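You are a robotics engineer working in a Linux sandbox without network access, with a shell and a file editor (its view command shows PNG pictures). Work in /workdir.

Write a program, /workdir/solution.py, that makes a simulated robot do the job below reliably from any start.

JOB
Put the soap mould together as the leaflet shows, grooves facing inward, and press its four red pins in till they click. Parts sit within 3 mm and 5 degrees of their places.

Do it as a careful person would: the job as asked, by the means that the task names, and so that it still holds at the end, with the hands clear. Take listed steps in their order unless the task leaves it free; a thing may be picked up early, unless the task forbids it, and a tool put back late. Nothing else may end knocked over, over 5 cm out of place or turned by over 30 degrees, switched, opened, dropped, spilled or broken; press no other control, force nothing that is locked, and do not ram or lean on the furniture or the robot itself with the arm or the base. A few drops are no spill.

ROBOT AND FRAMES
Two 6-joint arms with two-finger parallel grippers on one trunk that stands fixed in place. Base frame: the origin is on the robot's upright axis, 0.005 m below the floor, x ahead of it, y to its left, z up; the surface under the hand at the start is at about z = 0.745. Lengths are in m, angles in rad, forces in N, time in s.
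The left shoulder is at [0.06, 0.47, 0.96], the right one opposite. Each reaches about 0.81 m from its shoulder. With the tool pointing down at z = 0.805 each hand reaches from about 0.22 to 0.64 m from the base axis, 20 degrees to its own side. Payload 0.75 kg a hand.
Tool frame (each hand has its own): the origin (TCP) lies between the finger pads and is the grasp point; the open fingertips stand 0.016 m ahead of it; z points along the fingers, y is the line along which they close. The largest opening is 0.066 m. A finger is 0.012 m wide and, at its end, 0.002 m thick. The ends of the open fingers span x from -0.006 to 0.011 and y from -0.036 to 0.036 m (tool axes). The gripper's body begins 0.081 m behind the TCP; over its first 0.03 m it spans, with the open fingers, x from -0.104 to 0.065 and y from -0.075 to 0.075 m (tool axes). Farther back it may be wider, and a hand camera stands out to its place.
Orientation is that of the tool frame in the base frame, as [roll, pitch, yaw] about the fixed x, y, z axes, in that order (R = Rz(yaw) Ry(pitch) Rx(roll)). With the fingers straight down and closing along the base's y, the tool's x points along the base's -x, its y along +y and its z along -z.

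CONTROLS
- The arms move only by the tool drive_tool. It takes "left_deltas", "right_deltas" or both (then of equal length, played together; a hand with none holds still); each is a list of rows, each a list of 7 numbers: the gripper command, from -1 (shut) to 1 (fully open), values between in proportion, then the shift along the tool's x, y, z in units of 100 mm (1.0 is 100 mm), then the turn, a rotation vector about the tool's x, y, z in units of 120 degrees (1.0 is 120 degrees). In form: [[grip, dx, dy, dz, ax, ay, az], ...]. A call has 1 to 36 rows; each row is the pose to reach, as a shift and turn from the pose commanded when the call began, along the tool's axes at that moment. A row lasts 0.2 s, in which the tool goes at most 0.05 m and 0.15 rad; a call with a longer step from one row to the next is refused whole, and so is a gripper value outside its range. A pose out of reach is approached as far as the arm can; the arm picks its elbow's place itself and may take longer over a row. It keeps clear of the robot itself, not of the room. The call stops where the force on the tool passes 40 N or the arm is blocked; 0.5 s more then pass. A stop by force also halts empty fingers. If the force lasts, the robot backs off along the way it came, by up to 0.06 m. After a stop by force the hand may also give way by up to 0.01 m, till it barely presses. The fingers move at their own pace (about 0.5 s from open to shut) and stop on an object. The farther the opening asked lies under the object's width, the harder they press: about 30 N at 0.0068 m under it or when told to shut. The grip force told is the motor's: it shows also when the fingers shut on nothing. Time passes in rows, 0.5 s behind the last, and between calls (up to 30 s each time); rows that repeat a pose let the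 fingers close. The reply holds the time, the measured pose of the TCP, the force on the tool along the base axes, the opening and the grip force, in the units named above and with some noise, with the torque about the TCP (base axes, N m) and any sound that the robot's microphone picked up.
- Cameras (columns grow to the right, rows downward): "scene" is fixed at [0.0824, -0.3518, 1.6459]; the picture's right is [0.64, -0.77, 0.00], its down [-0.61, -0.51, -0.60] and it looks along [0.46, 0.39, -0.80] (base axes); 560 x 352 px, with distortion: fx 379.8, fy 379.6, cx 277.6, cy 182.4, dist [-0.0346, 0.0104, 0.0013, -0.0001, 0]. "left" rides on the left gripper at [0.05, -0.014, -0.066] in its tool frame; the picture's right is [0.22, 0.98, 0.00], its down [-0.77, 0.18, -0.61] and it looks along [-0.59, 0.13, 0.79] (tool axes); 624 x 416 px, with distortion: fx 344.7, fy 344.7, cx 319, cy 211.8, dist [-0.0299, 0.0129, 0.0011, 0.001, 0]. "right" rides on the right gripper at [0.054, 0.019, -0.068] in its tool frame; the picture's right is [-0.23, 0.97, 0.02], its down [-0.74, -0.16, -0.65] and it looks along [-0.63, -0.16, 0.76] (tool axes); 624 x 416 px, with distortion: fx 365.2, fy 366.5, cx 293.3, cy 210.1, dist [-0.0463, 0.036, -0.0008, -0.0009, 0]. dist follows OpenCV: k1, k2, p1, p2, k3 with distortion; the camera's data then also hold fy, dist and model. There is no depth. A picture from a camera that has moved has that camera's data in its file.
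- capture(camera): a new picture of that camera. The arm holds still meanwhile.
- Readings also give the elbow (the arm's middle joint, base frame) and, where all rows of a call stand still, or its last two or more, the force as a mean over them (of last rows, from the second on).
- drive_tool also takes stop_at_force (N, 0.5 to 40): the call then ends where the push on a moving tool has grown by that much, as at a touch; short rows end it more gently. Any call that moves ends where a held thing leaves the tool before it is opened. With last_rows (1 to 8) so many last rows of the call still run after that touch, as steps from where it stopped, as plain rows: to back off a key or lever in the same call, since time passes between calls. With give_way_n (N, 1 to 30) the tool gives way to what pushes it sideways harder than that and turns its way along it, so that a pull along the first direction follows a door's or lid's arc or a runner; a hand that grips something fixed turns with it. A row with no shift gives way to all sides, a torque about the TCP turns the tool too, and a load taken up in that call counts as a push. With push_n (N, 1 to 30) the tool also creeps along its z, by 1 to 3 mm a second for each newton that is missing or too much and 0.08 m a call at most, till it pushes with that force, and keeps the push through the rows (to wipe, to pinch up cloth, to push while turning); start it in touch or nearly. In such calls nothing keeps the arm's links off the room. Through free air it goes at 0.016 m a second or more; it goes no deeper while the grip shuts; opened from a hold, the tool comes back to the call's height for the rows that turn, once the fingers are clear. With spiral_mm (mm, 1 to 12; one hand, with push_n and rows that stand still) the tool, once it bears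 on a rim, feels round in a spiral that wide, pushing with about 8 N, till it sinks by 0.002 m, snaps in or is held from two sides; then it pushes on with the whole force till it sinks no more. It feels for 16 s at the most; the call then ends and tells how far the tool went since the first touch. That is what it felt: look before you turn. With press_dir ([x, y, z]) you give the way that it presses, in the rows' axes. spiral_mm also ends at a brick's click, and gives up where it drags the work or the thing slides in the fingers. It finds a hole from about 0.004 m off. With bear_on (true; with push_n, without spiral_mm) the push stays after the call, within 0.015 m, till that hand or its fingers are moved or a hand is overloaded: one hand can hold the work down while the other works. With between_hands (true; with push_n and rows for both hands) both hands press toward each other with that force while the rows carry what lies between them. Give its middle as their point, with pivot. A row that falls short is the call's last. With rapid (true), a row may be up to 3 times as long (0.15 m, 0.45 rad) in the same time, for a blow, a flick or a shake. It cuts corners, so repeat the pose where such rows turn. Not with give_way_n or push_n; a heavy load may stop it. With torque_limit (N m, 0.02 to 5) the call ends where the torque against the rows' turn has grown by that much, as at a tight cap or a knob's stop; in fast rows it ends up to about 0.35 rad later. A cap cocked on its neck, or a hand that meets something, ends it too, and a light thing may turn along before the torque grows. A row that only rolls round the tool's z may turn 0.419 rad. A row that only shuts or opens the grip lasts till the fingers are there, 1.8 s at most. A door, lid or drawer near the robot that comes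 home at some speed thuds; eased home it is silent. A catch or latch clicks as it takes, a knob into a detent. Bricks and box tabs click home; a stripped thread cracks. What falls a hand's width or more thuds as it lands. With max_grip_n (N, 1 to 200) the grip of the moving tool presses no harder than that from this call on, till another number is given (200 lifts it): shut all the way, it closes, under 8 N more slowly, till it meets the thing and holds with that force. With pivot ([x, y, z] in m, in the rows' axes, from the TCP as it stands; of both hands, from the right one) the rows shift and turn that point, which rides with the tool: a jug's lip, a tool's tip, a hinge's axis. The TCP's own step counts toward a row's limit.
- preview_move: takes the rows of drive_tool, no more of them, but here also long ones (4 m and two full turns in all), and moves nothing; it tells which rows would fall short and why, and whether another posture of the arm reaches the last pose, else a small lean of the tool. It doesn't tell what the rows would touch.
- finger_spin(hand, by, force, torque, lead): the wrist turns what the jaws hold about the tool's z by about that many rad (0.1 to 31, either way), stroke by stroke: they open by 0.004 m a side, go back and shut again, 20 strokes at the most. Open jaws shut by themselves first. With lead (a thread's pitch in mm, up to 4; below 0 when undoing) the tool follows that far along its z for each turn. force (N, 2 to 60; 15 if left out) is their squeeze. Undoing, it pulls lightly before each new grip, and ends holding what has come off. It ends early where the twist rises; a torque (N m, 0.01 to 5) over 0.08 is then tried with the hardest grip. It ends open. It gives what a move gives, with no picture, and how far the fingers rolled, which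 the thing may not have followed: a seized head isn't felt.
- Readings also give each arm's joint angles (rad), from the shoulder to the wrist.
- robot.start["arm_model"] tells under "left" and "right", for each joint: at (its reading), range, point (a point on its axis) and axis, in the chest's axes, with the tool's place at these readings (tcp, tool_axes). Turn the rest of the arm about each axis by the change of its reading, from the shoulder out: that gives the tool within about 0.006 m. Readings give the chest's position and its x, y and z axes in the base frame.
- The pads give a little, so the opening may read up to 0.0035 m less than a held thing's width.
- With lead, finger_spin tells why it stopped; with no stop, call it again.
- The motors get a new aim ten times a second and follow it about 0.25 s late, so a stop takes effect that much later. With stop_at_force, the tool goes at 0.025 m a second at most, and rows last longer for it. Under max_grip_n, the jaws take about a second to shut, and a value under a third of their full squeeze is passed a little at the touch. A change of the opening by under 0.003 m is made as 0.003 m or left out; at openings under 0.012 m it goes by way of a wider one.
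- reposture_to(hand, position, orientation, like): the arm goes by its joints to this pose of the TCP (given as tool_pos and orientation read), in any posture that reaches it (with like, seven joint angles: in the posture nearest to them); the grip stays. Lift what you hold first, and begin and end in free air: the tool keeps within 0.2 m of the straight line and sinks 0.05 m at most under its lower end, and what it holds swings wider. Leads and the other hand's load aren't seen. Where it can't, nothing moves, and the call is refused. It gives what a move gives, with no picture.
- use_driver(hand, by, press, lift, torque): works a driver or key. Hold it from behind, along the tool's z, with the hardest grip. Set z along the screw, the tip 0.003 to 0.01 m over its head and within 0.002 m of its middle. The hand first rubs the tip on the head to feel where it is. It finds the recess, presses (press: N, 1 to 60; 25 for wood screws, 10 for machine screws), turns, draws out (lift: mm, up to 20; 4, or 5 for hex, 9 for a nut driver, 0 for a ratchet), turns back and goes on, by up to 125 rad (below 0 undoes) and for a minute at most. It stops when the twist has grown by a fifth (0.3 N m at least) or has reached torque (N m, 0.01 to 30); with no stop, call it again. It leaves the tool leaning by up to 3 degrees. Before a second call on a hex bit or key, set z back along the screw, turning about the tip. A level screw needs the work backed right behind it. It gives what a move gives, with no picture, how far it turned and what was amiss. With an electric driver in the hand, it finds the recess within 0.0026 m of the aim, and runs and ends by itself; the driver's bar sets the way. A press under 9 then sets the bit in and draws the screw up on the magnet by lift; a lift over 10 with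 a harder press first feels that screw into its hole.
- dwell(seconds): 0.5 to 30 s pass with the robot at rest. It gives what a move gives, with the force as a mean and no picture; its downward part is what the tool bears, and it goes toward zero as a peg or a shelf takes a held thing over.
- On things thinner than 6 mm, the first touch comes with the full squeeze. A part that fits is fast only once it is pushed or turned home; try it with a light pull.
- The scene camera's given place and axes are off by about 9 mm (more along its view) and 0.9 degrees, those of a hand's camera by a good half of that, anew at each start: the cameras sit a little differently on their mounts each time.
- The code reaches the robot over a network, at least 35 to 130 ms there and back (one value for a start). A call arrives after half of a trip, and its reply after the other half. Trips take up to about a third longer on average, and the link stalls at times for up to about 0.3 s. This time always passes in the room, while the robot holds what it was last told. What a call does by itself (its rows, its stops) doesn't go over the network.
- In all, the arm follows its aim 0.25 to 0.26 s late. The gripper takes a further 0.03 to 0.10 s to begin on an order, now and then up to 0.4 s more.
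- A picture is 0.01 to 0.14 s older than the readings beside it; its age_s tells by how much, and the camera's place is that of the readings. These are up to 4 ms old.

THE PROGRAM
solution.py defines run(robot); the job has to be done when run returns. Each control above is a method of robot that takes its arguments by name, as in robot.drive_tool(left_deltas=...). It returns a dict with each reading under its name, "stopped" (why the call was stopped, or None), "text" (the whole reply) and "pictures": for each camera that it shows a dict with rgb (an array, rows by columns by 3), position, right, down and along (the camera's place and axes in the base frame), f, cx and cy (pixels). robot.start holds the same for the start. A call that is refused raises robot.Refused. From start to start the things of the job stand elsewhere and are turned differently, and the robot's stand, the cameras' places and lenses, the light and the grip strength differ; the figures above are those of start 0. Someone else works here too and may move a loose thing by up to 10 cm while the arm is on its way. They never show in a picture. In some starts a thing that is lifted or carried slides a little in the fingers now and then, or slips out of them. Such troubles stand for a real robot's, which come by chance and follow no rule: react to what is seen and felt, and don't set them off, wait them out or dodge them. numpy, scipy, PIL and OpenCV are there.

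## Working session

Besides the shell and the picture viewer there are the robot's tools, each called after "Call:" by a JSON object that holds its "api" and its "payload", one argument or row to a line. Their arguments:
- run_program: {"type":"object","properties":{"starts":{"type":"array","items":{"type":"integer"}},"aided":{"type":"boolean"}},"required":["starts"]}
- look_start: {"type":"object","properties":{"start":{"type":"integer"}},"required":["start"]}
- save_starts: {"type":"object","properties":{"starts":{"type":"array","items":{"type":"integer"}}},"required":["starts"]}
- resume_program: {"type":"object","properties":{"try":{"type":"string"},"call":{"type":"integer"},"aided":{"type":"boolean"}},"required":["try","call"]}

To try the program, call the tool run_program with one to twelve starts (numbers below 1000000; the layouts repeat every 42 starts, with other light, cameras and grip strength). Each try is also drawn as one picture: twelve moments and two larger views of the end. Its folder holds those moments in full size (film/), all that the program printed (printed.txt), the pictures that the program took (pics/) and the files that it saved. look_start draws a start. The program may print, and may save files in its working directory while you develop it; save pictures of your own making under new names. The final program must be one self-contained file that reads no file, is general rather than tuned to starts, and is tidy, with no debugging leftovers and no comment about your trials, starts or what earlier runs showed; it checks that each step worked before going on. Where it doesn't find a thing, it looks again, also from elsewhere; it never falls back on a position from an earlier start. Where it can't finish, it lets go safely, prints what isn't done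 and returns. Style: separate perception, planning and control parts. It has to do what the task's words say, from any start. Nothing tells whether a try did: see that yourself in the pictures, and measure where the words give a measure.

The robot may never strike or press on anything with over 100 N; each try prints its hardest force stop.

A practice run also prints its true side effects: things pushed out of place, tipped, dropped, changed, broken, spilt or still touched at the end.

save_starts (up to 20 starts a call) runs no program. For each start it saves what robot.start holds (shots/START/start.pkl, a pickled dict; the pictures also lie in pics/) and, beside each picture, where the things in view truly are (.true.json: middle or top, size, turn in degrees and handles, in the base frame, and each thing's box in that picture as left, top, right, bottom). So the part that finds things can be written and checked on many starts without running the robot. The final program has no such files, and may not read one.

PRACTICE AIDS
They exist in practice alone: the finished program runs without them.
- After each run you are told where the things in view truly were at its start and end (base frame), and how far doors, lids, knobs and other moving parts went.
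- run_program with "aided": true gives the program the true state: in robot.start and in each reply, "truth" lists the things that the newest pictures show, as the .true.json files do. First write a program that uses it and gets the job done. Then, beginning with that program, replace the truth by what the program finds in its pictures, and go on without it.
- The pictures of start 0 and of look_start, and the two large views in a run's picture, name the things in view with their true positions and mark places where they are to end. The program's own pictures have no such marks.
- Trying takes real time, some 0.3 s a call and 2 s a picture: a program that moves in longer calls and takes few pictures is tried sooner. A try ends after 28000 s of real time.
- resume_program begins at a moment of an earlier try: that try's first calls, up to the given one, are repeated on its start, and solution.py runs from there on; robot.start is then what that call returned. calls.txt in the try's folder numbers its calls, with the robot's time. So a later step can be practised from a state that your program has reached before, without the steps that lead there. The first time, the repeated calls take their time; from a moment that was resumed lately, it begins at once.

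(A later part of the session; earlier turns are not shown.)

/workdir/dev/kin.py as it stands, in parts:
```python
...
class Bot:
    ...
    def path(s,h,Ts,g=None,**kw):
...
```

Call:
{"api": "run_program", "payload": {
  "starts": [300,301,302,303,304,305,306,307,308,309,310,311]
}}

```text
start 300: the program ran to its end; ended at 1414 s after 1024 calls; force stops 0; side effects: none; picture: runs/055_start300/film.png
truly, at the start (base frame, m): long mould wall middle [0.437, 0.296, 0.753], turned -8.0 degrees; short mould wall middle [0.481, 0.389, 0.753], turned -149.0 degrees; long mould wall middle [0.434, 0.238, 0.753], turned -14.0 degrees; short mould wall middle [0.48, 0.113, 0.753], turned -7.0 degrees; long divider middle [0.393, -0.284, 0.76], turned 136.0 degrees; long divider middle [0.373, -0.305, 0.76], turned 136.0 degrees; short divider middle [0.354, -0.325, 0.76], turned 136.0 degrees; short divider middle [0.334, -0.345, 0.76], turned 136.0 degrees; short divider middle [0.315, -0.366, 0.76], turned 136.0 degrees; short divider middle [0.295, -0.386, 0.76], turned 136.0 degrees; locking pin middle [0.199, -0.245, 0.74], turned -156.0 degrees; locking pin middle [0.29, 0.183, 0.74], turned -171.0 degrees; locking pin middle [0.209, -0.009, 0.74], turned -171.0 degrees; pin block middle [0.248, -0.027, 0.75], turned -101.0 degrees; mould base middle [0.41, -0.059, 0.743], turned -101.0 degrees; divider holder middle [0.344, -0.335, 0.742], turned -134.0 degrees
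truly, at the end (base frame, m): long mould wall middle [0.33, -0.042, 0.77], turned -101.0 degrees; short mould wall middle [0.432, 0.052, 0.77], turned 169.0 degrees; long mould wall middle [0.49, -0.074, 0.77], turned 79.0 degrees; short mould wall middle [0.388, -0.169, 0.77], turned -11.0 degrees; long divider middle [0.386, -0.053, 0.773], turned 79.0 degrees; long divider middle [0.435, -0.063, 0.773], turned 79.0 degrees; short divider middle [0.398, -0.121, 0.773], turned 169.0 degrees; short divider middle [0.406, -0.079, 0.773], turned -11.0 degrees; short divider middle [0.414, -0.037, 0.773], turned -11.0 degrees; short divider middle [0.423, 0.004, 0.773], turned -11.0 degrees; locking pin middle [0.511, 0.036, 0.775], turned 83.0 degrees; locking pin middle [0.468, -0.185, 0.775], turned 154.0 degrees; locking pin middle [0.308, -0.153, 0.775], turned 148.0 degrees; locking pin middle [0.352, 0.067, 0.775], turned 67.0 degrees; divider holder middle [0.342, -0.337, 0.742], turned -133.0 degrees
The mould is put together and its pins are pressed home.

start 301: the program ran to its end; ended at 1600 s after 1206 calls; force stops 1, the hardest at 40 N; side effects: none; picture: runs/055_start301/film.png
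truly, at the start (base frame, m): long mould wall middle [0.485, 0.362, 0.77], turned -4.0 degrees; short mould wall middle [0.481, 0.254, 0.77], turned 14.0 degrees; long mould wall middle [0.485, 0.308, 0.77], turned 3.0 degrees; short mould wall middle [0.561, 0.524, 0.77], turned 76.0 degrees; long divider middle [0.536, -0.181, 0.776], turned 143.0 degrees; long divider middle [0.518, -0.205, 0.776], turned 143.0 degrees; short divider middle [0.5, -0.228, 0.776], turned 143.0 degrees; short divider middle [0.482, -0.252, 0.776], turned 143.0 degrees; short divider middle [0.465, -0.275, 0.776], turned 143.0 degrees; short divider middle [0.447, -0.299, 0.776], turned 143.0 degrees; locking pin middle [0.311, 0.294, 0.756], turned -72.0 degrees; locking pin middle [0.313, 0.195, 0.756], turned -162.0 degrees; locking pin middle [0.326, -0.039, 0.756], turned -70.0 degrees; locking pin middle [0.369, -0.183, 0.756], turned -138.0 degrees; pin block middle [0.313, 0.059, 0.765], turned -91.0 degrees; mould base middle [0.478, 0.057, 0.76], turned -91.0 degrees
truly, at the end (base frame, m): long mould wall middle [0.563, 0.054, 0.788], turned 89.0 degrees; short mould wall middle [0.481, 0.173, 0.788], turned 179.0 degrees; long mould wall middle [0.394, 0.057, 0.788], turned -91.0 degrees; short mould wall middle [0.476, -0.061, 0.788], turned -1.0 degrees; long divider middle [0.453, 0.056, 0.79], turned -91.0 degrees; long divider middle [0.505, 0.055, 0.79], turned -91.0 degrees; short divider middle [0.479, 0.078, 0.79], turned -1.0 degrees; short divider middle [0.481, 0.122, 0.79], turned -1.0 degrees; short divider middle [0.477, -0.01, 0.79], turned -1.0 degrees; short divider middle [0.478, 0.034, 0.79], turned 179.0 degrees; locking pin middle [0.396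, 0.175, 0.792], turned 36.0 degrees; locking pin middle [0.392, -0.059, 0.792], turned 139.0 degrees; locking pin middle [0.561, -0.062, 0.792], turned -111.0 degrees; divider holder middle [0.49, -0.241, 0.758], turned -127.0 degrees; pin block middle [0.291, 0.067, 0.765], turned -91.0 degrees
The mould is put together and its pins are pressed home.

start 302: the program ran to its end; ended at 1488 s after 1045 calls; force stops 0; side effects: none; picture: runs/055_start302/film.png
truly, at the start (base frame, m): long mould wall middle [0.451, 0.496, 0.757], turned 178.0 degrees; short mould wall middle [0.45, 0.304, 0.757], turned 14.0 degrees; long mould wall middle [0.4, 0.351, 0.757], turned 13.0 degrees; short mould wall middle [0.514, 0.438, 0.757], turned 12.0 degrees; long divider middle [0.565, -0.198, 0.763], turned 147.0 degrees; long divider middle [0.55, -0.221, 0.763], turned 147.0 degrees; short divider middle [0.535, -0.245, 0.763], turned 147.0 degrees; short divider middle [0.52, -0.268, 0.763], turned 147.0 degrees; short divider middle [0.504, -0.291, 0.763], turned 147.0 degrees; short divider middle [0.489, -0.315, 0.763], turned 147.0 degrees; locking pin middle [0.427, -0.09, 0.744], turned -118.0 degrees; locking pin middle [0.351, -0.245, 0.744], turned 68.0 degrees; locking pin middle [0.364, -0.185, 0.744], turned -67.0 degrees; locking pin middle [0.284, 0.213, 0.744], turned 170.0 degrees; pin block middle [0.29, 0.064, 0.753], turned -87.0 degrees; mould base middle [0.461, 0.075, 0.748], turned -89.0 degrees
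truly, at the end (base frame, m): long mould wall middle [0.381, 0.073, 0.774], turned -89.0 degrees; short mould wall middle [0.463, -0.036, 0.774], turned 1.0 degrees; long mould wall middle [0.542, 0.076, 0.774], turned 91.0 degrees; short mould wall middle [0.46, 0.186, 0.774], turned -179.0 degrees; long divider middle [0.438, 0.074, 0.777], turned -89.0 degrees; long divider middle [0.487, 0.075, 0.777], turned -89.0 degrees; short divider middle [0.462, 0.137, 0.777], turned 1.0 degrees; short divider middle [0.463, 0.053, 0.777], turned 1.0 degrees; short divider middle [0.462, 0.095, 0.777], turned 1.0 degrees; short divider middle [0.463, 0.012, 0.777], turned -179.0 degrees; locking pin middle [0.38, 0.185, 0.779], turned 86.0 degrees; locking pin middle [0.383, -0.037, 0.779], turned -62.0 degrees; locking pin middle [0.543, -0.035, 0.779], turned -117.0 degrees; locking pin middle [0.54, 0.187, 0.779], turned 88.0 degrees; divider holder middle [0.526, -0.258, 0.746], turned -123.0 degrees; pin block middle [0.29, 0.064, 0.753], turned -87.0 degrees
Setback: the long wall slipped out of the left hand.
Setback: the long wall slipped out of the left hand.
The mould is put together and its pins are pressed home.

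start 303: the program ran to its end; ended at 1939 s after 1263 calls; force stops 0; side effects: none; picture: runs/055_start303/film.png
truly, at the start (base frame, m): long mould wall middle [0.493, 0.2, 0.769], turned -2.0 degrees; short mould wall middle [0.421, 0.311, 0.769], turned 2.0 degrees; long mould wall middle [0.489, 0.236, 0.769], turned -3.0 degrees; short mould wall middle [0.608, 0.439, 0.769], turned -113.0 degrees; long divider middle [0.516, -0.257, 0.775], turned -164.0 degrees; long divider middle [0.524, -0.284, 0.775], turned -164.0 degrees; short divider middle [0.531, -0.311, 0.775], turned 15.0 degrees; short divider middle [0.539, -0.338, 0.775], turned -164.0 degrees; short divider middle [0.546, -0.365, 0.775], turned -164.0 degrees; short divider middle [0.554, -0.392, 0.775], turned 16.0 degrees; locking pin middle [0.313, 0.02, 0.756], turned 136.0 degrees; locking pin middle [0.321, 0.179, 0.756], turned 105.0 degrees; locking pin middle [0.369, 0.084, 0.756], turned 165.0 degrees; locking pin middle [0.333, -0.133, 0.756], turned -76.0 degrees; pin block middle [0.347, -0.02, 0.765], turned -88.0 degrees; mould base middle [0.534, -0.02, 0.76], turned -100.0 degrees
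truly, at the end (base frame, m): long mould wall middle [0.456, -0.007, 0.786], turned -100.0 degrees; short mould wall middle [0.554, 0.089, 0.786], turned 170.0 degrees; long mould wall middle [0.614, -0.034, 0.786], turned 80.0 degrees; short mould wall middle [0.516, -0.13, 0.786], turned -10.0 degrees; long divider middle [0.511, -0.016, 0.788], turned -100.0 degrees; long divider middle [0.56, -0.024, 0.788], turned -100.0 degrees; short divider middle [0.525, -0.082, 0.788], turned -10.0 degrees; short divider middle [0.539, 0.0, 0.788], turned -9.0 degrees; short divider middle [0.532, -0.041, 0.788], turned -10.0 degrees; short divider middle [0.547, 0.042, 0.788], turned -9.0 degrees; locking pin middle [0.436, -0.115, 0.79], turned 91.0 degrees; locking pin middle [0.633, 0.076, 0.79], turned 115.0 degrees; locking pin middle [0.594, -0.143, 0.79], turned -128.0 degrees; divider holder middle [0.525, -0.26, 0.758], turned -115.0 degrees
Setback: the long wall slipped out of the left hand.
Setback: the long divider slipped out of the right hand.
Setback: the long divider does not sit in its place.
Setback: the long divider is not where it was.
Setback: there is no way to put in a long divider.
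Setback: the short divider has slid too far in the fingers.
Setback: the short divider is not where it was.
The mould is put together and its pins are pressed home.

start 304: the program ran to its end; ended at 1818 s after 1291 calls; force stops 0; side effects: none; picture: runs/055_start304/film.png
truly, at the start (base frame, m): long mould wall middle [0.418, 0.32, 0.771], turned 5.0 degrees; short mould wall middle [0.35, 0.467, 0.771], turned -177.0 degrees; long mould wall middle [0.364, 0.582, 0.771], turned 0.0 degrees; short mould wall middle [0.456, 0.412, 0.771], turned 36.0 degrees; long divider middle [0.474, -0.067, 0.778], turned -165.0 degrees; long divider middle [0.482, -0.096, 0.778], turned -165.0 degrees; short divider middle [0.489, -0.124, 0.778], turned -165.0 degrees; short divider middle [0.496, -0.152, 0.778], turned -165.0 degrees; short divider middle [0.504, -0.18, 0.778], turned -165.0 degrees; short divider middle [0.511, -0.208, 0.778], turned 15.0 degrees; locking pin middle [0.238, 0.296, 0.757], turned 56.0 degrees; locking pin middle [0.284, 0.202, 0.757], turned 142.0 degrees; locking pin middle [0.284, 0.26, 0.757], turned 68.0 degrees; locking pin middle [0.269, 0.362, 0.757], turned 167.0 degrees; divider holder middle [0.493, -0.138, 0.76], turned -75.0 degrees; pin block middle [0.287, 0.1, 0.766], turned -80.0 degrees
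truly, at the end (base frame, m): long mould wall middle [0.532, 0.144, 0.789], turned 100.0 degrees; short mould wall middle [0.429, 0.243, 0.789], turned -170.0 degrees; long mould wall middle [0.367, 0.114, 0.789], turned -80.0 degrees; short mould wall middle [0.47, 0.016, 0.789], turned 10.0 degrees; long divider middle [0.425, 0.124, 0.791], turned -80.0 degrees; long divider middle [0.475, 0.133, 0.791], turned -80.0 degrees; short divider middle [0.454, 0.107, 0.791], turned 11.0 degrees; short divider middle [0.462, 0.065, 0.791], turned 10.0 degrees; short divider middle [0.447, 0.15, 0.791], turned 10.0 degrees; short divider middle [0.439, 0.193, 0.791], turned -170.0 degrees; locking pin middle [0.51, 0.258, 0.793], turned -113.0 degrees; locking pin middle [0.346, 0.228, 0.793], turned 180.0 degrees; locking pin middle [0.551, 0.031, 0.793], turned 90.0 degrees; locking pin middle [0.388, 0.001, 0.793], turned 59.0 degrees; mould base middle [0.449, 0.129, 0.761], turned -80.0 degrees; divider holder middle [0.493, -0.139, 0.76], turned -75.0 degrees
Setback: the short wall slipped out of the left hand.
Setback: the pin slipped out of the left hand.
The mould is put together and its pins are pressed home.

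start 305: the program ran to its end; ended at 1637 s after 1236 calls; force stops 0; side effects: none; picture: runs/055_start305/film.png
truly, at the start (base frame, m): long mould wall middle [0.479, 0.363, 0.761], turned 1.0 degrees; short mould wall middle [0.43, 0.2, 0.761], turned -171.0 degrees; long mould wall middle [0.566, 0.457, 0.761], turned -176.0 degrees; short mould wall middle [0.486, 0.275, 0.761], turned 5.0 degrees; long divider middle [0.509, -0.2, 0.767], turned -167.0 degrees; long divider middle [0.515, -0.228, 0.767], turned -167.0 degrees; short divider middle [0.522, -0.256, 0.767], turned -167.0 degrees; short divider middle [0.528, -0.284, 0.767], turned -167.0 degrees; short divider middle [0.534, -0.311, 0.767], turned 13.0 degrees; short divider middle [0.54, -0.339, 0.767], turned -167.0 degrees; locking pin middle [0.367, 0.109, 0.747], turned -133.0 degrees; locking pin middle [0.312, -0.222, 0.747], turned 153.0 degrees; locking pin middle [0.37, -0.278, 0.747], turned 105.0 degrees; pin block middle [0.321, 0.012, 0.756], turned -89.0 degrees; divider holder middle [0.525, -0.27, 0.75], turned -77.0 degrees; mould base middle [0.544, 0.019, 0.751], turned -92.0 degrees
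truly, at the end (base frame, m): long mould wall middle [0.596, 0.032, 0.778], turned 97.0 degrees; short mould wall middle [0.529, -0.091, 0.778], turned 7.0 degrees; long mould wall middle [0.433, 0.011, 0.778], turned -83.0 degrees; short mould wall middle [0.501, 0.134, 0.778], turned -173.0 degrees; long divider middle [0.54, 0.025, 0.781], turned -83.0 degrees; long divider middle [0.49, 0.018, 0.781], turned -83.0 degrees; short divider middle [0.507, 0.085, 0.781], turned 7.0 degrees; short divider middle [0.518, 0.001, 0.781], turned -173.0 degrees; short divider middle [0.523, -0.043, 0.781], turned 7.0 degrees; short divider middle [0.512, 0.042, 0.781], turned -173.0 degrees; locking pin middle [0.582, 0.144, 0.783], turned 97.0 degrees; locking pin middle [0.447, -0.101, 0.783], turned 146.0 degrees; locking pin middle [0.42, 0.124, 0.783], turned -86.0 degrees; locking pin middle [0.61, -0.081, 0.782], turned -87.0 degrees; divider holder middle [0.525, -0.271, 0.75], turned -77.0 degrees
Setback: the right arm cannot reach that far.
The mould is put together and its pins are pressed home.

start 306: the program ran to its end; ended at 1828 s after 1254 calls; force stops 0; side effects: none; picture: runs/055_start306/film.png
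truly, at the start (base frame, m): long mould wall middle [0.5, 0.268, 0.76], turned -6.0 degrees; short mould wall middle [0.569, 0.393, 0.76], turned 166.0 degrees; long mould wall middle [0.501, 0.207, 0.76], turned -1.0 degrees; short mould wall middle [0.58, 0.308, 0.76], turned -12.0 degrees; long divider middle [0.372, -0.251, 0.766], turned 176.0 degrees; long divider middle [0.37, -0.279, 0.766], turned 176.0 degrees; short divider middle [0.368, -0.307, 0.766], turned 176.0 degrees; short divider middle [0.366, -0.335, 0.766], turned 176.0 degrees; short divider middle [0.364, -0.363, 0.766], turned 176.0 degrees; short divider middle [0.362, -0.391, 0.766], turned 176.0 degrees; locking pin middle [0.209, -0.046, 0.747], turned -24.0 degrees; locking pin middle [0.456, 0.16, 0.747], turned 140.0 degrees; locking pin middle [0.252, -0.126, 0.746], turned -113.0 degrees; locking pin middle [0.237, -0.192, 0.747], turned -42.0 degrees; pin block middle [0.269, 0.026, 0.755], turned -95.0 degrees; mould base middle [0.428, -0.024, 0.75], turned -103.0 degrees
truly, at the end (base frame, m): long mould wall middle [0.506, -0.042, 0.777], turned 77.0 degrees; short mould wall middle [0.454, 0.084, 0.777], turned 167.0 degrees; long mould wall middle [0.35, -0.006, 0.777], turned -103.0 degrees; short mould wall middle [0.403, -0.132, 0.777], turned -13.0 degrees; long divider middle [0.453, -0.03, 0.779], turned 77.0 degrees; long divider middle [0.405, -0.019, 0.779], turned 77.0 degrees; short divider middle [0.415, -0.085, 0.779], turned 167.0 degrees; short divider middle [0.444, 0.037, 0.779], turned 167.0 degrees; short divider middle [0.434, -0.004, 0.779], turned -13.0 degrees; short divider middle [0.424, -0.045, 0.779], turned -13.0 degrees; locking pin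 middle [0.375, 0.102, 0.781], turned 56.0 degrees; locking pin middle [0.532, 0.066, 0.781], turned 108.0 degrees; locking pin middle [0.325, -0.114, 0.782], turned -53.0 degrees; locking pin middle [0.481, -0.15, 0.781], turned 139.0 degrees; divider holder middle [0.367, -0.325, 0.749], turned -95.0 degrees
Setback: the long wall slipped out of the left hand.
The mould is put together and its pins are pressed home.

start 307: the program ran to its end; ended at 1536 s after 1152 calls; force stops 0; side effects: none; picture: runs/055_start307/film.png
truly, at the start (base frame, m): long mould wall middle [0.548, 0.304, 0.762], turned -2.0 degrees; short mould wall middle [0.53, 0.254, 0.762], turned -1.0 degrees; long mould wall middle [0.536, 0.196, 0.762], turned 0.0 degrees; short mould wall middle [0.489, 0.395, 0.762], turned 154.0 degrees; long divider middle [0.46, -0.259, 0.768], turned -168.0 degrees; long divider middle [0.466, -0.288, 0.768], turned -168.0 degrees; short divider middle [0.472, -0.317, 0.768], turned -168.0 degrees; short divider middle [0.478, -0.346, 0.768], turned -168.0 degrees; short divider middle [0.484, -0.375, 0.768], turned -168.0 degrees; short divider middle [0.49, -0.405, 0.768], turned -168.0 degrees; locking pin middle [0.361, 0.203, 0.747], turned -152.0 degrees; locking pin middle [0.363, -0.191, 0.747], turned 142.0 degrees; locking pin middle [0.335, 0.116, 0.747], turned 118.0 degrees; locking pin middle [0.311, -0.031, 0.747], turned 154.0 degrees; pin block middle [0.35, 0.012, 0.757], turned -92.0 degrees; mould base middle [0.535, -0.006, 0.751], turned -101.0 degrees
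truly, at the end (base frame, m): long mould wall middle [0.62, -0.021, 0.779], turned 79.0 degrees; short mould wall middle [0.514, -0.122, 0.779], turned -11.0 degrees; long mould wall middle [0.451, 0.01, 0.779], turned -101.0 degrees; short mould wall middle [0.557, 0.11, 0.779], turned 169.0 degrees; long divider middle [0.51, -0.001, 0.782], turned 79.0 degrees; long divider middle [0.562, -0.011, 0.782], turned 79.0 degrees; short divider middle [0.524, -0.071, 0.782], turned -10.0 degrees; short divider middle [0.548, 0.06, 0.782], turned 170.0 degrees; short divider middle [0.541, 0.016, 0.782], turned 169.0 degrees; short divider middle [0.532, -0.027, 0.782], turned -10.0 degrees; locking pin middle [0.641, 0.094, 0.784], turned 116.0 degrees; locking pin middle [0.597, -0.138, 0.784], turned -129.0 degrees; locking pin middle [0.429, -0.106, 0.784], turned 89.0 degrees; locking pin middle [0.473, 0.126, 0.784], turned 178.0 degrees; divider holder middle [0.475, -0.331, 0.75], turned -78.0 degrees
Setback: the long wall does not sit in its place.
The mould is put together and its pins are pressed home.

start 308: the program ran to its end; ended at 1578 s after 1229 calls; force stops 0; side effects: none; picture: runs/055_start308/film.png
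truly, at the start (base frame, m): long mould wall middle [0.494, 0.453, 0.762], turned -178.0 degrees; short mould wall middle [0.487, 0.509, 0.762], turned 1.0 degrees; long mould wall middle [0.532, 0.34, 0.762], turned 7.0 degrees; short mould wall middle [0.436, 0.41, 0.762], turned -175.0 degrees; long divider middle [0.614, -0.111, 0.768], turned 156.0 degrees; long divider middle [0.602, -0.138, 0.768], turned 156.0 degrees; short divider middle [0.59, -0.165, 0.768], turned 156.0 degrees; short divider middle [0.579, -0.191, 0.768], turned 156.0 degrees; short divider middle [0.567, -0.218, 0.768], turned 156.0 degrees; short divider middle [0.555, -0.244, 0.768], turned 156.0 degrees; locking pin middle [0.324, -0.043, 0.748], turned 143.0 degrees; locking pin middle [0.417, -0.19, 0.748], turned -103.0 degrees; locking pin middle [0.353, 0.329, 0.748], turned 159.0 degrees; locking pin middle [0.363, 0.234, 0.748], turned 68.0 degrees; pin block middle [0.355, 0.092, 0.757], turned -88.0 degrees; mould base middle [0.52, 0.099, 0.752], turned -88.0 degrees
truly, at the end (base frame, m): long mould wall middle [0.437, 0.095, 0.779], turned -88.0 degrees; short mould wall middle [0.515, 0.214, 0.779], turned -177.0 degrees; long mould wall middle [0.604, 0.103, 0.779], turned 93.0 degrees; short mould wall middle [0.525, -0.017, 0.779], turned 2.0 degrees; long divider middle [0.495, 0.098, 0.782], turned -88.0 degrees; long divider middle [0.546, 0.1, 0.782], turned -88.0 degrees; short divider middle [0.52, 0.121, 0.782], turned 3.0 degrees; short divider middle [0.518, 0.164, 0.782], turned 3.0 degrees; short divider middle [0.524, 0.033, 0.782], turned 2.0 degrees; short divider middle [0.521, 0.077, 0.782], turned 3.0 degrees; locking pin middle [0.608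, -0.013, 0.784], turned -99.0 degrees; locking pin middle [0.441, -0.02, 0.784], turned -107.0 degrees; locking pin middle [0.598, 0.218, 0.784], turned 159.0 degrees; locking pin middle [0.432, 0.21, 0.784], turned -165.0 degrees; pin block middle [0.355, 0.092, 0.757], turned -88.0 degrees; divider holder middle [0.583, -0.18, 0.75], turned -114.0 degrees
Setback: the long divider is not where it was.
The mould is put together and its pins are pressed home.

start 309: the program ran to its end; ended at 1508 s after 1121 calls; force stops 0; side effects: none; picture: runs/055_start309/film.png
truly, at the start (base frame, m): long mould wall middle [0.442, 0.136, 0.757], turned -12.0 degrees; short mould wall middle [0.439, 0.254, 0.757], turned -179.0 degrees; long mould wall middle [0.659, 0.182, 0.757], turned -14.0 degrees; short mould wall middle [0.612, 0.276, 0.757], turned -10.0 degrees; long divider middle [0.379, -0.3, 0.763], turned -162.0 degrees; long divider middle [0.388, -0.326, 0.763], turned -162.0 degrees; short divider middle [0.396, -0.353, 0.763], turned -162.0 degrees; short divider middle [0.405, -0.38, 0.763], turned -162.0 degrees; short divider middle [0.414, -0.407, 0.763], turned 18.0 degrees; short divider middle [0.423, -0.434, 0.763], turned -162.0 degrees; locking pin middle [0.255, 0.066, 0.744], turned 127.0 degrees; locking pin middle [0.428, 0.201, 0.744], turned -128.0 degrees; locking pin middle [0.225, -0.271, 0.744], turned -158.0 degrees; locking pin middle [0.298, 0.119, 0.744], turned -81.0 degrees; divider holder middle [0.401, -0.367, 0.746], turned -72.0 degrees; pin block middle [0.27, -0.011, 0.754], turned -104.0 degrees
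truly, at the end (base frame, m): long mould wall middle [0.509, -0.069, 0.774], turned 76.0 degrees; short mould wall middle [0.458, 0.059, 0.774], turned 166.0 degrees; long mould wall middle [0.352, -0.03, 0.774], turned -104.0 degrees; short mould wall middle [0.404, -0.158, 0.774], turned -14.0 degrees; long divider middle [0.407, -0.044, 0.777], turned -104.0 degrees; long divider middle [0.456, -0.056, 0.777], turned 76.0 degrees; short divider middle [0.426, -0.07, 0.777], turned 166.0 degrees; short divider middle [0.436, -0.029, 0.777], turned -14.0 degrees; short divider middle [0.447, 0.012, 0.777], turned 166.0 degrees; short divider middle [0.416, -0.111, 0.777], turned 166.0 degrees; locking pin middle [0.379, 0.078, 0.779], turned -138.0 degrees; locking pin middle [0.536, 0.039, 0.779], turned 120.0 degrees; locking pin middle [0.482, -0.178, 0.779], turned 147.0 degrees; locking pin middle [0.325, -0.139, 0.779], turned 140.0 degrees; divider holder middle [0.402, -0.368, 0.746], turned -73.0 degrees
The mould is put together and its pins are pressed home.

start 310: the program ran to its end; ended at 1470 s after 1065 calls; force stops 0; side effects: none; picture: runs/055_start310/film.png
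truly, at the start (base frame, m): long mould wall middle [0.544, 0.25, 0.768], turned 11.0 degrees; short mould wall middle [0.411, 0.481, 0.768], turned 15.0 degrees; long mould wall middle [0.396, 0.273, 0.768], turned -164.0 degrees; short mould wall middle [0.487, 0.352, 0.768], turned 1.0 degrees; long divider middle [0.55, -0.201, 0.774], turned -170.0 degrees; long divider middle [0.568, -0.227, 0.774], turned -171.0 degrees; short divider middle [0.559, -0.257, 0.774], turned -170.0 degrees; short divider middle [0.564, -0.285, 0.774], turned -170.0 degrees; short divider middle [0.569, -0.314, 0.774], turned -170.0 degrees; short divider middle [0.573, -0.342, 0.774], turned -170.0 degrees; locking pin middle [0.362, -0.036, 0.773], turned 145.0 degrees; locking pin middle [0.337, 0.161, 0.754], turned -83.0 degrees; locking pin middle [0.319, 0.099, 0.754], turned 126.0 degrees; locking pin middle [0.353, -0.147, 0.754], turned -46.0 degrees; pin block middle [0.329, -0.03, 0.763], turned -78.0 degrees; mould base middle [0.502, 0.026, 0.758], turned -81.0 degrees
truly, at the end (base frame, m): long mould wall middle [0.421, 0.012, 0.785], turned -81.0 degrees; short mould wall middle [0.52, -0.086, 0.785], turned 9.0 degrees; long mould wall middle [0.583, 0.039, 0.785], turned 99.0 degrees; short mould wall middle [0.485, 0.138, 0.785], turned -171.0 degrees; long divider middle [0.478, 0.022, 0.787], turned -81.0 degrees; long divider middle [0.528, 0.03, 0.787], turned -81.0 degrees; short divider middle [0.493, 0.089, 0.787], turned 10.0 degrees; short divider middle [0.5, 0.047, 0.787], turned 10.0 degrees; short divider middle [0.507, 0.005, 0.787], turned -171.0 degrees; short divider middle [0.513, -0.037, 0.787], turned -171.0 degrees; locking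 pin middle [0.439, -0.099, 0.789], turned -104.0 degrees; locking pin middle [0.565, 0.151, 0.789], turned 89.0 degrees; locking pin middle [0.403, 0.125, 0.789], turned 42.0 degrees; locking pin middle [0.601, -0.073, 0.789], turned -136.0 degrees; divider holder middle [0.562, -0.273, 0.756], turned -82.0 degrees
The mould is put together and its pins are pressed home.

start 311: the program ran to its end; ended at 1412 s after 1085 calls; force stops 0; side effects: none; picture: runs/055_start311/film.png
truly, at the start (base frame, m): long mould wall middle [0.439, 0.421, 0.752], turned -2.0 degrees; short mould wall middle [0.393, 0.224, 0.752], turned 13.0 degrees; long mould wall middle [0.385, 0.283, 0.752], turned 10.0 degrees; short mould wall middle [0.367, 0.339, 0.752], turned 5.0 degrees; long divider middle [0.511, -0.203, 0.758], turned -146.0 degrees; long divider middle [0.514, -0.235, 0.758], turned 33.0 degrees; short divider middle [0.543, -0.25, 0.758], turned -146.0 degrees; short divider middle [0.559, -0.273, 0.758], turned -146.0 degrees; short divider middle [0.575, -0.297, 0.758], turned -146.0 degrees; short divider middle [0.591, -0.32, 0.758], turned -146.0 degrees; locking pin middle [0.271, 0.146, 0.738], turned 106.0 degrees; locking pin middle [0.333, -0.189, 0.738], turned -176.0 degrees; locking pin middle [0.294, -0.116, 0.738], turned 168.0 degrees; locking pin middle [0.476, 0.191, 0.738], turned -84.0 degrees; mould base middle [0.458, 0.015, 0.742], turned -80.0 degrees; pin block middle [0.302, 0.0, 0.747], turned -78.0 degrees
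truly, at the end (base frame, m): long mould wall middle [0.379, 0.002, 0.769], turned -80.0 degrees; short mould wall middle [0.479, -0.096, 0.769], turned 10.0 degrees; long mould wall middle [0.54, 0.029, 0.769], turned 100.0 degrees; short mould wall middle [0.441, 0.127, 0.769], turned -170.0 degrees; long divider middle [0.485, 0.02, 0.771], turned -80.0 degrees; long divider middle [0.435, 0.012, 0.771], turned 100.0 degrees; short divider middle [0.471, -0.047, 0.771], turned -170.0 degrees; short divider middle [0.463, -0.005, 0.771], turned -170.0 degrees; short divider middle [0.456, 0.037, 0.771], turned -171.0 degrees; short divider middle [0.45, 0.079, 0.771], turned 9.0 degrees; locking pin middle [0.36, 0.113, 0.773], turned 65.0 degrees; locking pin middle [0.398, -0.11, 0.773], turned -92.0 degrees; locking pin middle [0.558, -0.082, 0.773], turned 177.0 degrees; locking pin middle [0.52, 0.14, 0.773], turned 125.0 degrees; divider holder middle [0.55, -0.261, 0.74], turned -56.0 degrees
Setback: the long divider does not sit in its place.
The mould is put together and its pins are pressed home.
```

View /workdir/runs/055_start303/film.png

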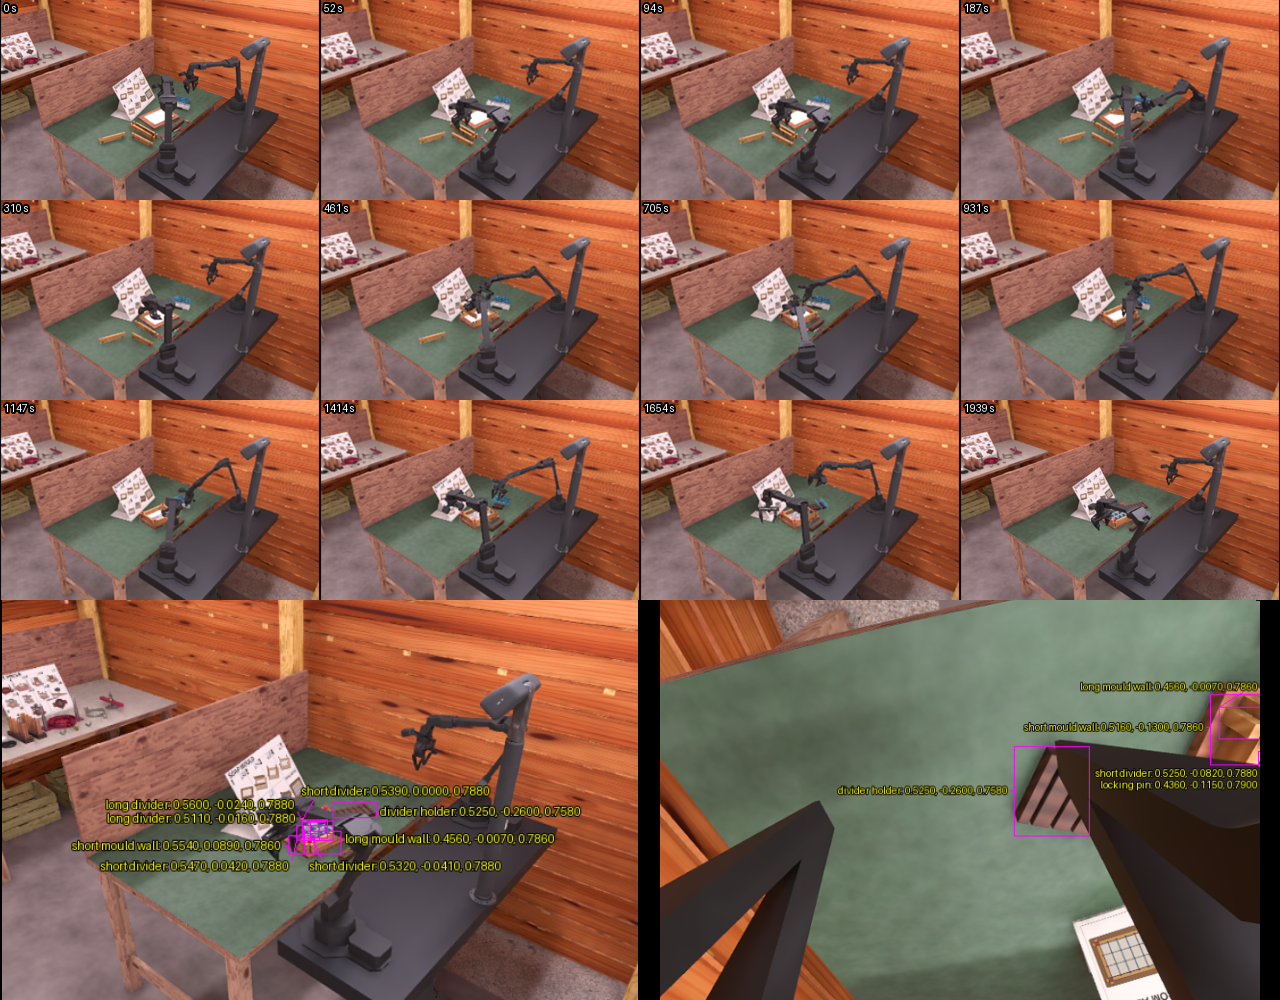

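View /workdir/runs/055_start301/film.png

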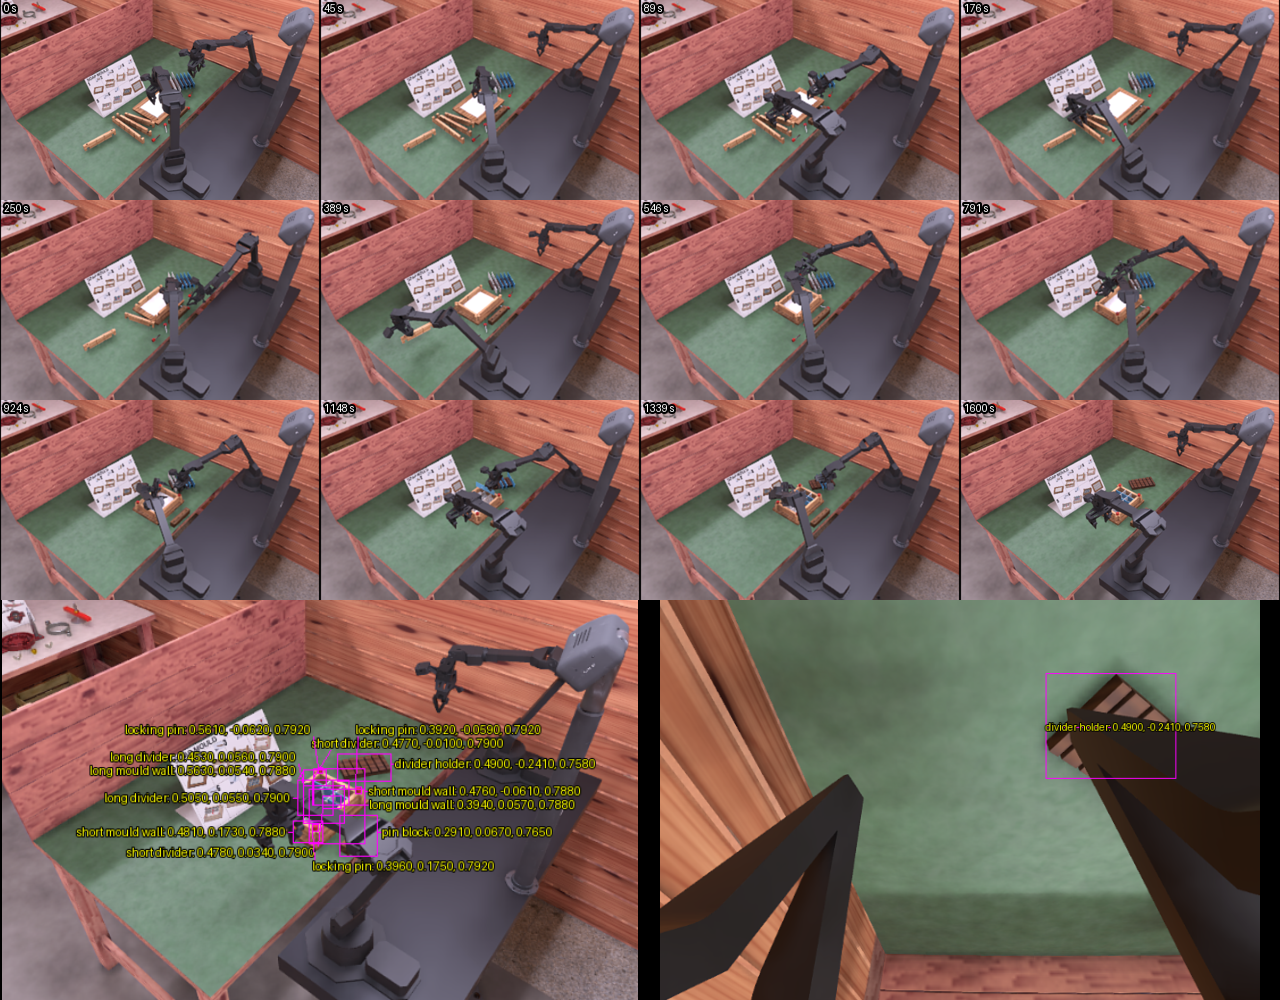

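```bash
cd /workdir; ls runs/055_start303; cat runs/055_start303/printed.txt; ls runs/055_start303/pics | grep png | sort -n | awk 'NR%25==0' | tr '\n' ' '; ls runs/055_start303/pics | wc -l; tail -2 runs/055_start303/calls.txt
```

```text
calls.txt
film
film.png
pics
printed.txt
solution.py
Setback: the long wall slipped out of the left hand.
Setback: the long divider slipped out of the right hand.
Setback: the long divider does not sit in its place.
Setback: the long divider is not where it was.
Setback: there is no way to put in a long divider.
Setback: the short divider has slid too far in the fingers.
Setback: the short divider is not where it was.
The mould is put together and its pins are pressed home.
052_right.png 128_left.png 195_right.png 265_right.png 346_right.png 432_left.png 568_right.png 716_right.png 797_right.png 879_left.png 934_left.png 1003_right.png 1083_left.png 1144_right.png 1227_left.png 1318_left.png 802
1262 1933.8 s drive_tool
1263 1939.0 s drive_tool
```

```bash
cd /workdir && cat > tmp/last.py <<'EOF'
import sys,glob,os,cv2,numpy as np
ims=[]
for d in sorted(glob.glob(f'runs/{sys.argv[1]}_*')):
    F=sorted((int(os.path.basename(f).split('_')[0]),f) for f in glob.glob(f'{d}/pics/*.png'))
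    im=cv2.resize(cv2.imread(F[int(sys.argv[2])][1]),(400,267),interpolation=cv2.INTER_AREA);cv2.putText(im,d[-3:],(4,20),0,.6,(0,255,255),2);ims.append(im)
while len(ims)%4:ims.append(ims[0]*0)
cv2.imwrite('tmp/b.png',np.vstack([np.hstack(ims[i:i+4]) for i in range(0,len(ims),4)]))
EOF
python tmp/last.py 055 -2; cat > tmp/m2.py <<'EOF'
import sys,glob,os,cv2,numpy as np
d,a,b,side=sys.argv[1],int(sys.argv[2]),int(sys.argv[3]),sys.argv[4];cols=6
F=sorted((int(os.path.basename(f).split('_')[0]),f) for f in glob.glob(f'runs/{d}/pics/*{side}*.png'))
F=[(c,f) for c,f in F if a<=c<=b];F=F[::-(-len(F)//36)];w=1680//cols;h=w*2//3;ims=[]
for c,f in F:
    im=cv2.resize(cv2.imread(f),(w,h),interpolation=cv2.INTER_AREA);cv2.putText(im,os.path.basename(f)[:-4],(4,16),0,.5,(0,255,255),1);ims.append(im)
while len(ims)%cols:ims.append(ims[0]*0)
cv2.imwrite('tmp/a.png',np.vstack([np.hstack(ims[i:i+cols]) for i in range(0,len(ims),cols)]))
EOF
python tmp/m2.py 055_start303 700 1160 right
```

```text
(no output)
```

View /workdir/tmp/b.png

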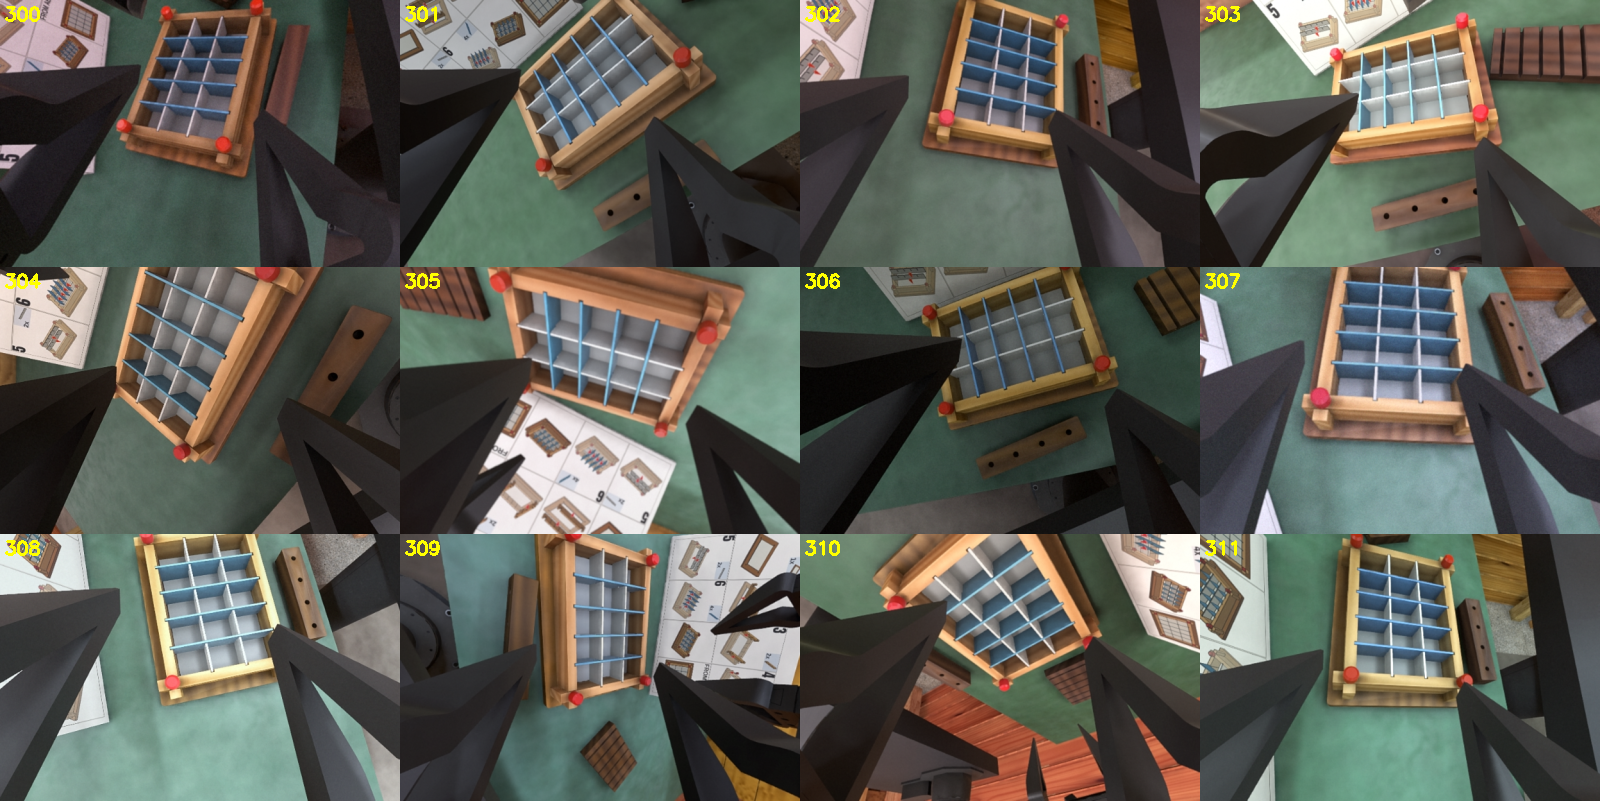

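View /workdir/tmp/a.png

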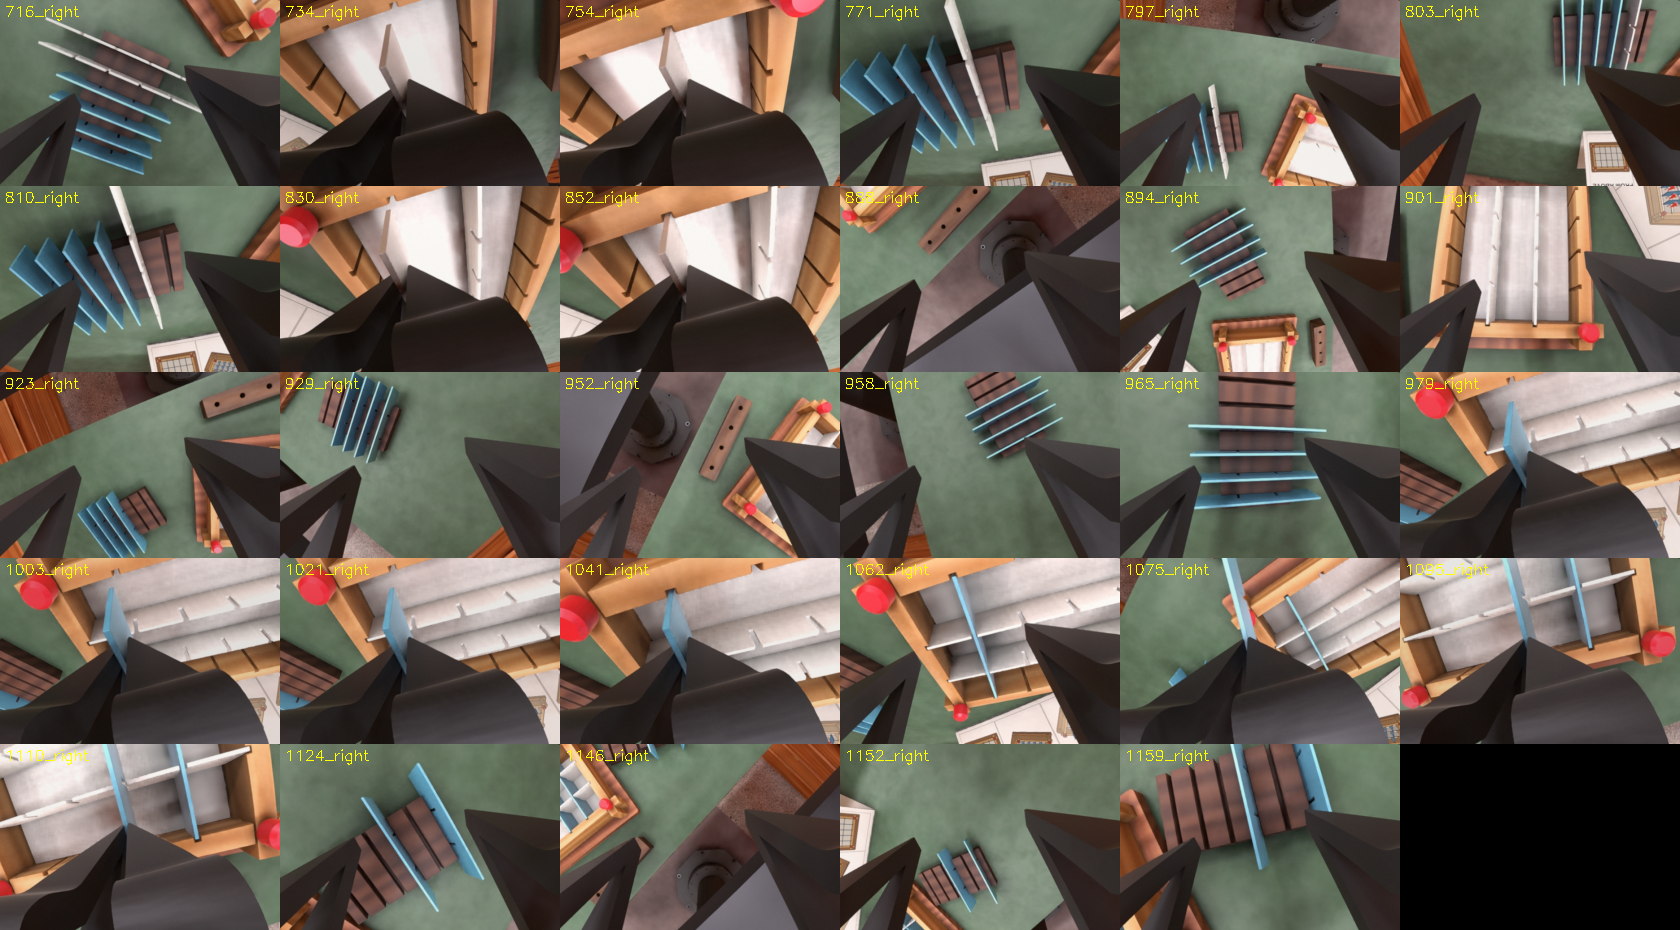

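```bash
cd /workdir && python - <<'EOF'
import glob,os,cv2,numpy as np
def pics(d):return sorted((int(os.path.basename(f).split('_')[0]),f) for f in glob.glob(f'runs/{d}/pics/*.png'))
F=[x for x in pics('055_start303') if 1064<=x[0]<=1088][:12]+pics('055_start303')[-4:]+pics('055_start301')[-4:]
ims=[]
for c,f in F:
    im=cv2.resize(cv2.imread(f),(420,280),interpolation=cv2.INTER_AREA);cv2.putText(im,f[14:17]+' '+os.path.basename(f)[:-4],(4,20),0,.6,(0,255,255),2);ims.append(im)
while len(ims)%4:ims.append(ims[0]*0)
cv2.imwrite('tmp/a.png',np.vstack([np.hstack(ims[i:i+4]) for i in range(0,len(ims),4)]))
EOF
cat runs/055_start303/pics/1075_right.json | head -c 600; echo; awk '/capture/{n++} {print $0, n}' runs/055_start303/calls.txt | sed -n '985,1030p' | tr '\n' ';'; ls runs/055_start303/pics/*.png | sed 's/.*\///' | sort -n | grep -n "^10[67]"
```

```text
{"position": [0.3892, -0.0593, 0.9867], "right": [0.6631, 0.7482, -0.0242], "down": [0.6103, -0.5216, 0.5962], "along": [0.4335, -0.4101, -0.8024], "f": 361.8, "cx": 301.5, "cy": 215.8, "fy": 362.8, "dist": [-0.0835, 0.02, -0.0001, -0.0016, 0], "model": "radial", "age_s": 0.133}
985 1533.5 s capture 308;986 1533.6 s capture 309;987 1535.0 s drive_tool 309;988 1535.1 s capture 310;989 1535.2 s capture 311;990 1536.6 s drive_tool 311;991 1537.4 s drive_tool 311;992 1538.3 s drive_tool 311;993 1538.4 s capture 312;994 1538.5 s capture 313;995 1539.6 s drive_tool 313;996 1540.5 s drive_tool 313;997 1541.3 s drive_tool 313;998 1542.1 s drive_tool 313;999 1543.0 s drive_tool 313;1000 1543.8 s drive_tool 313;1001 1544.7 s drive_tool 313;1002 1545.5 s drive_tool 313;1003 1546.9 s drive_tool 313;1004 1548.9 s drive_tool 313;1005 1550.0 s drive_tool 313;1006 1550.1 s capture 314;1007 1550.2 s capture 315;1008 1554.1 s drive_tool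 315;1009 1554.2 s capture 316;1010 1557.0 s drive_tool 316;1011 1557.2 s capture 317;1012 1560.3 s drive_tool 317;1013 1562.4 s drive_tool 317;1014 1564.0 s drive_tool 317;1015 1566.0 s drive_tool 317;1016 1569.9 s drive_tool 317;1017 1575.3 s drive_tool 317;1018 1575.4 s capture 318;1019 1575.5 s capture 319;1020 1578.5 s drive_tool 319;1021 1578.6 s capture 320;1022 1580.2 s drive_tool 320;1023 1580.3 s capture 321;1024 1590.8 s drive_tool 321;1025 1597.6 s drive_tool 321;1026 1600.8 s drive_tool 321;1027 1600.9 s capture 322;1028 1601.0 s capture 323;1029 1602.6 s drive_tool 323;1030 1603.8 s drive_tool 323;317:1061_left.png
318:1062_right.png
319:1064_right.png
320:1066_right.png
321:1074_left.png
322:1075_right.png
323:1077_left.png
324:1079_left.png
```

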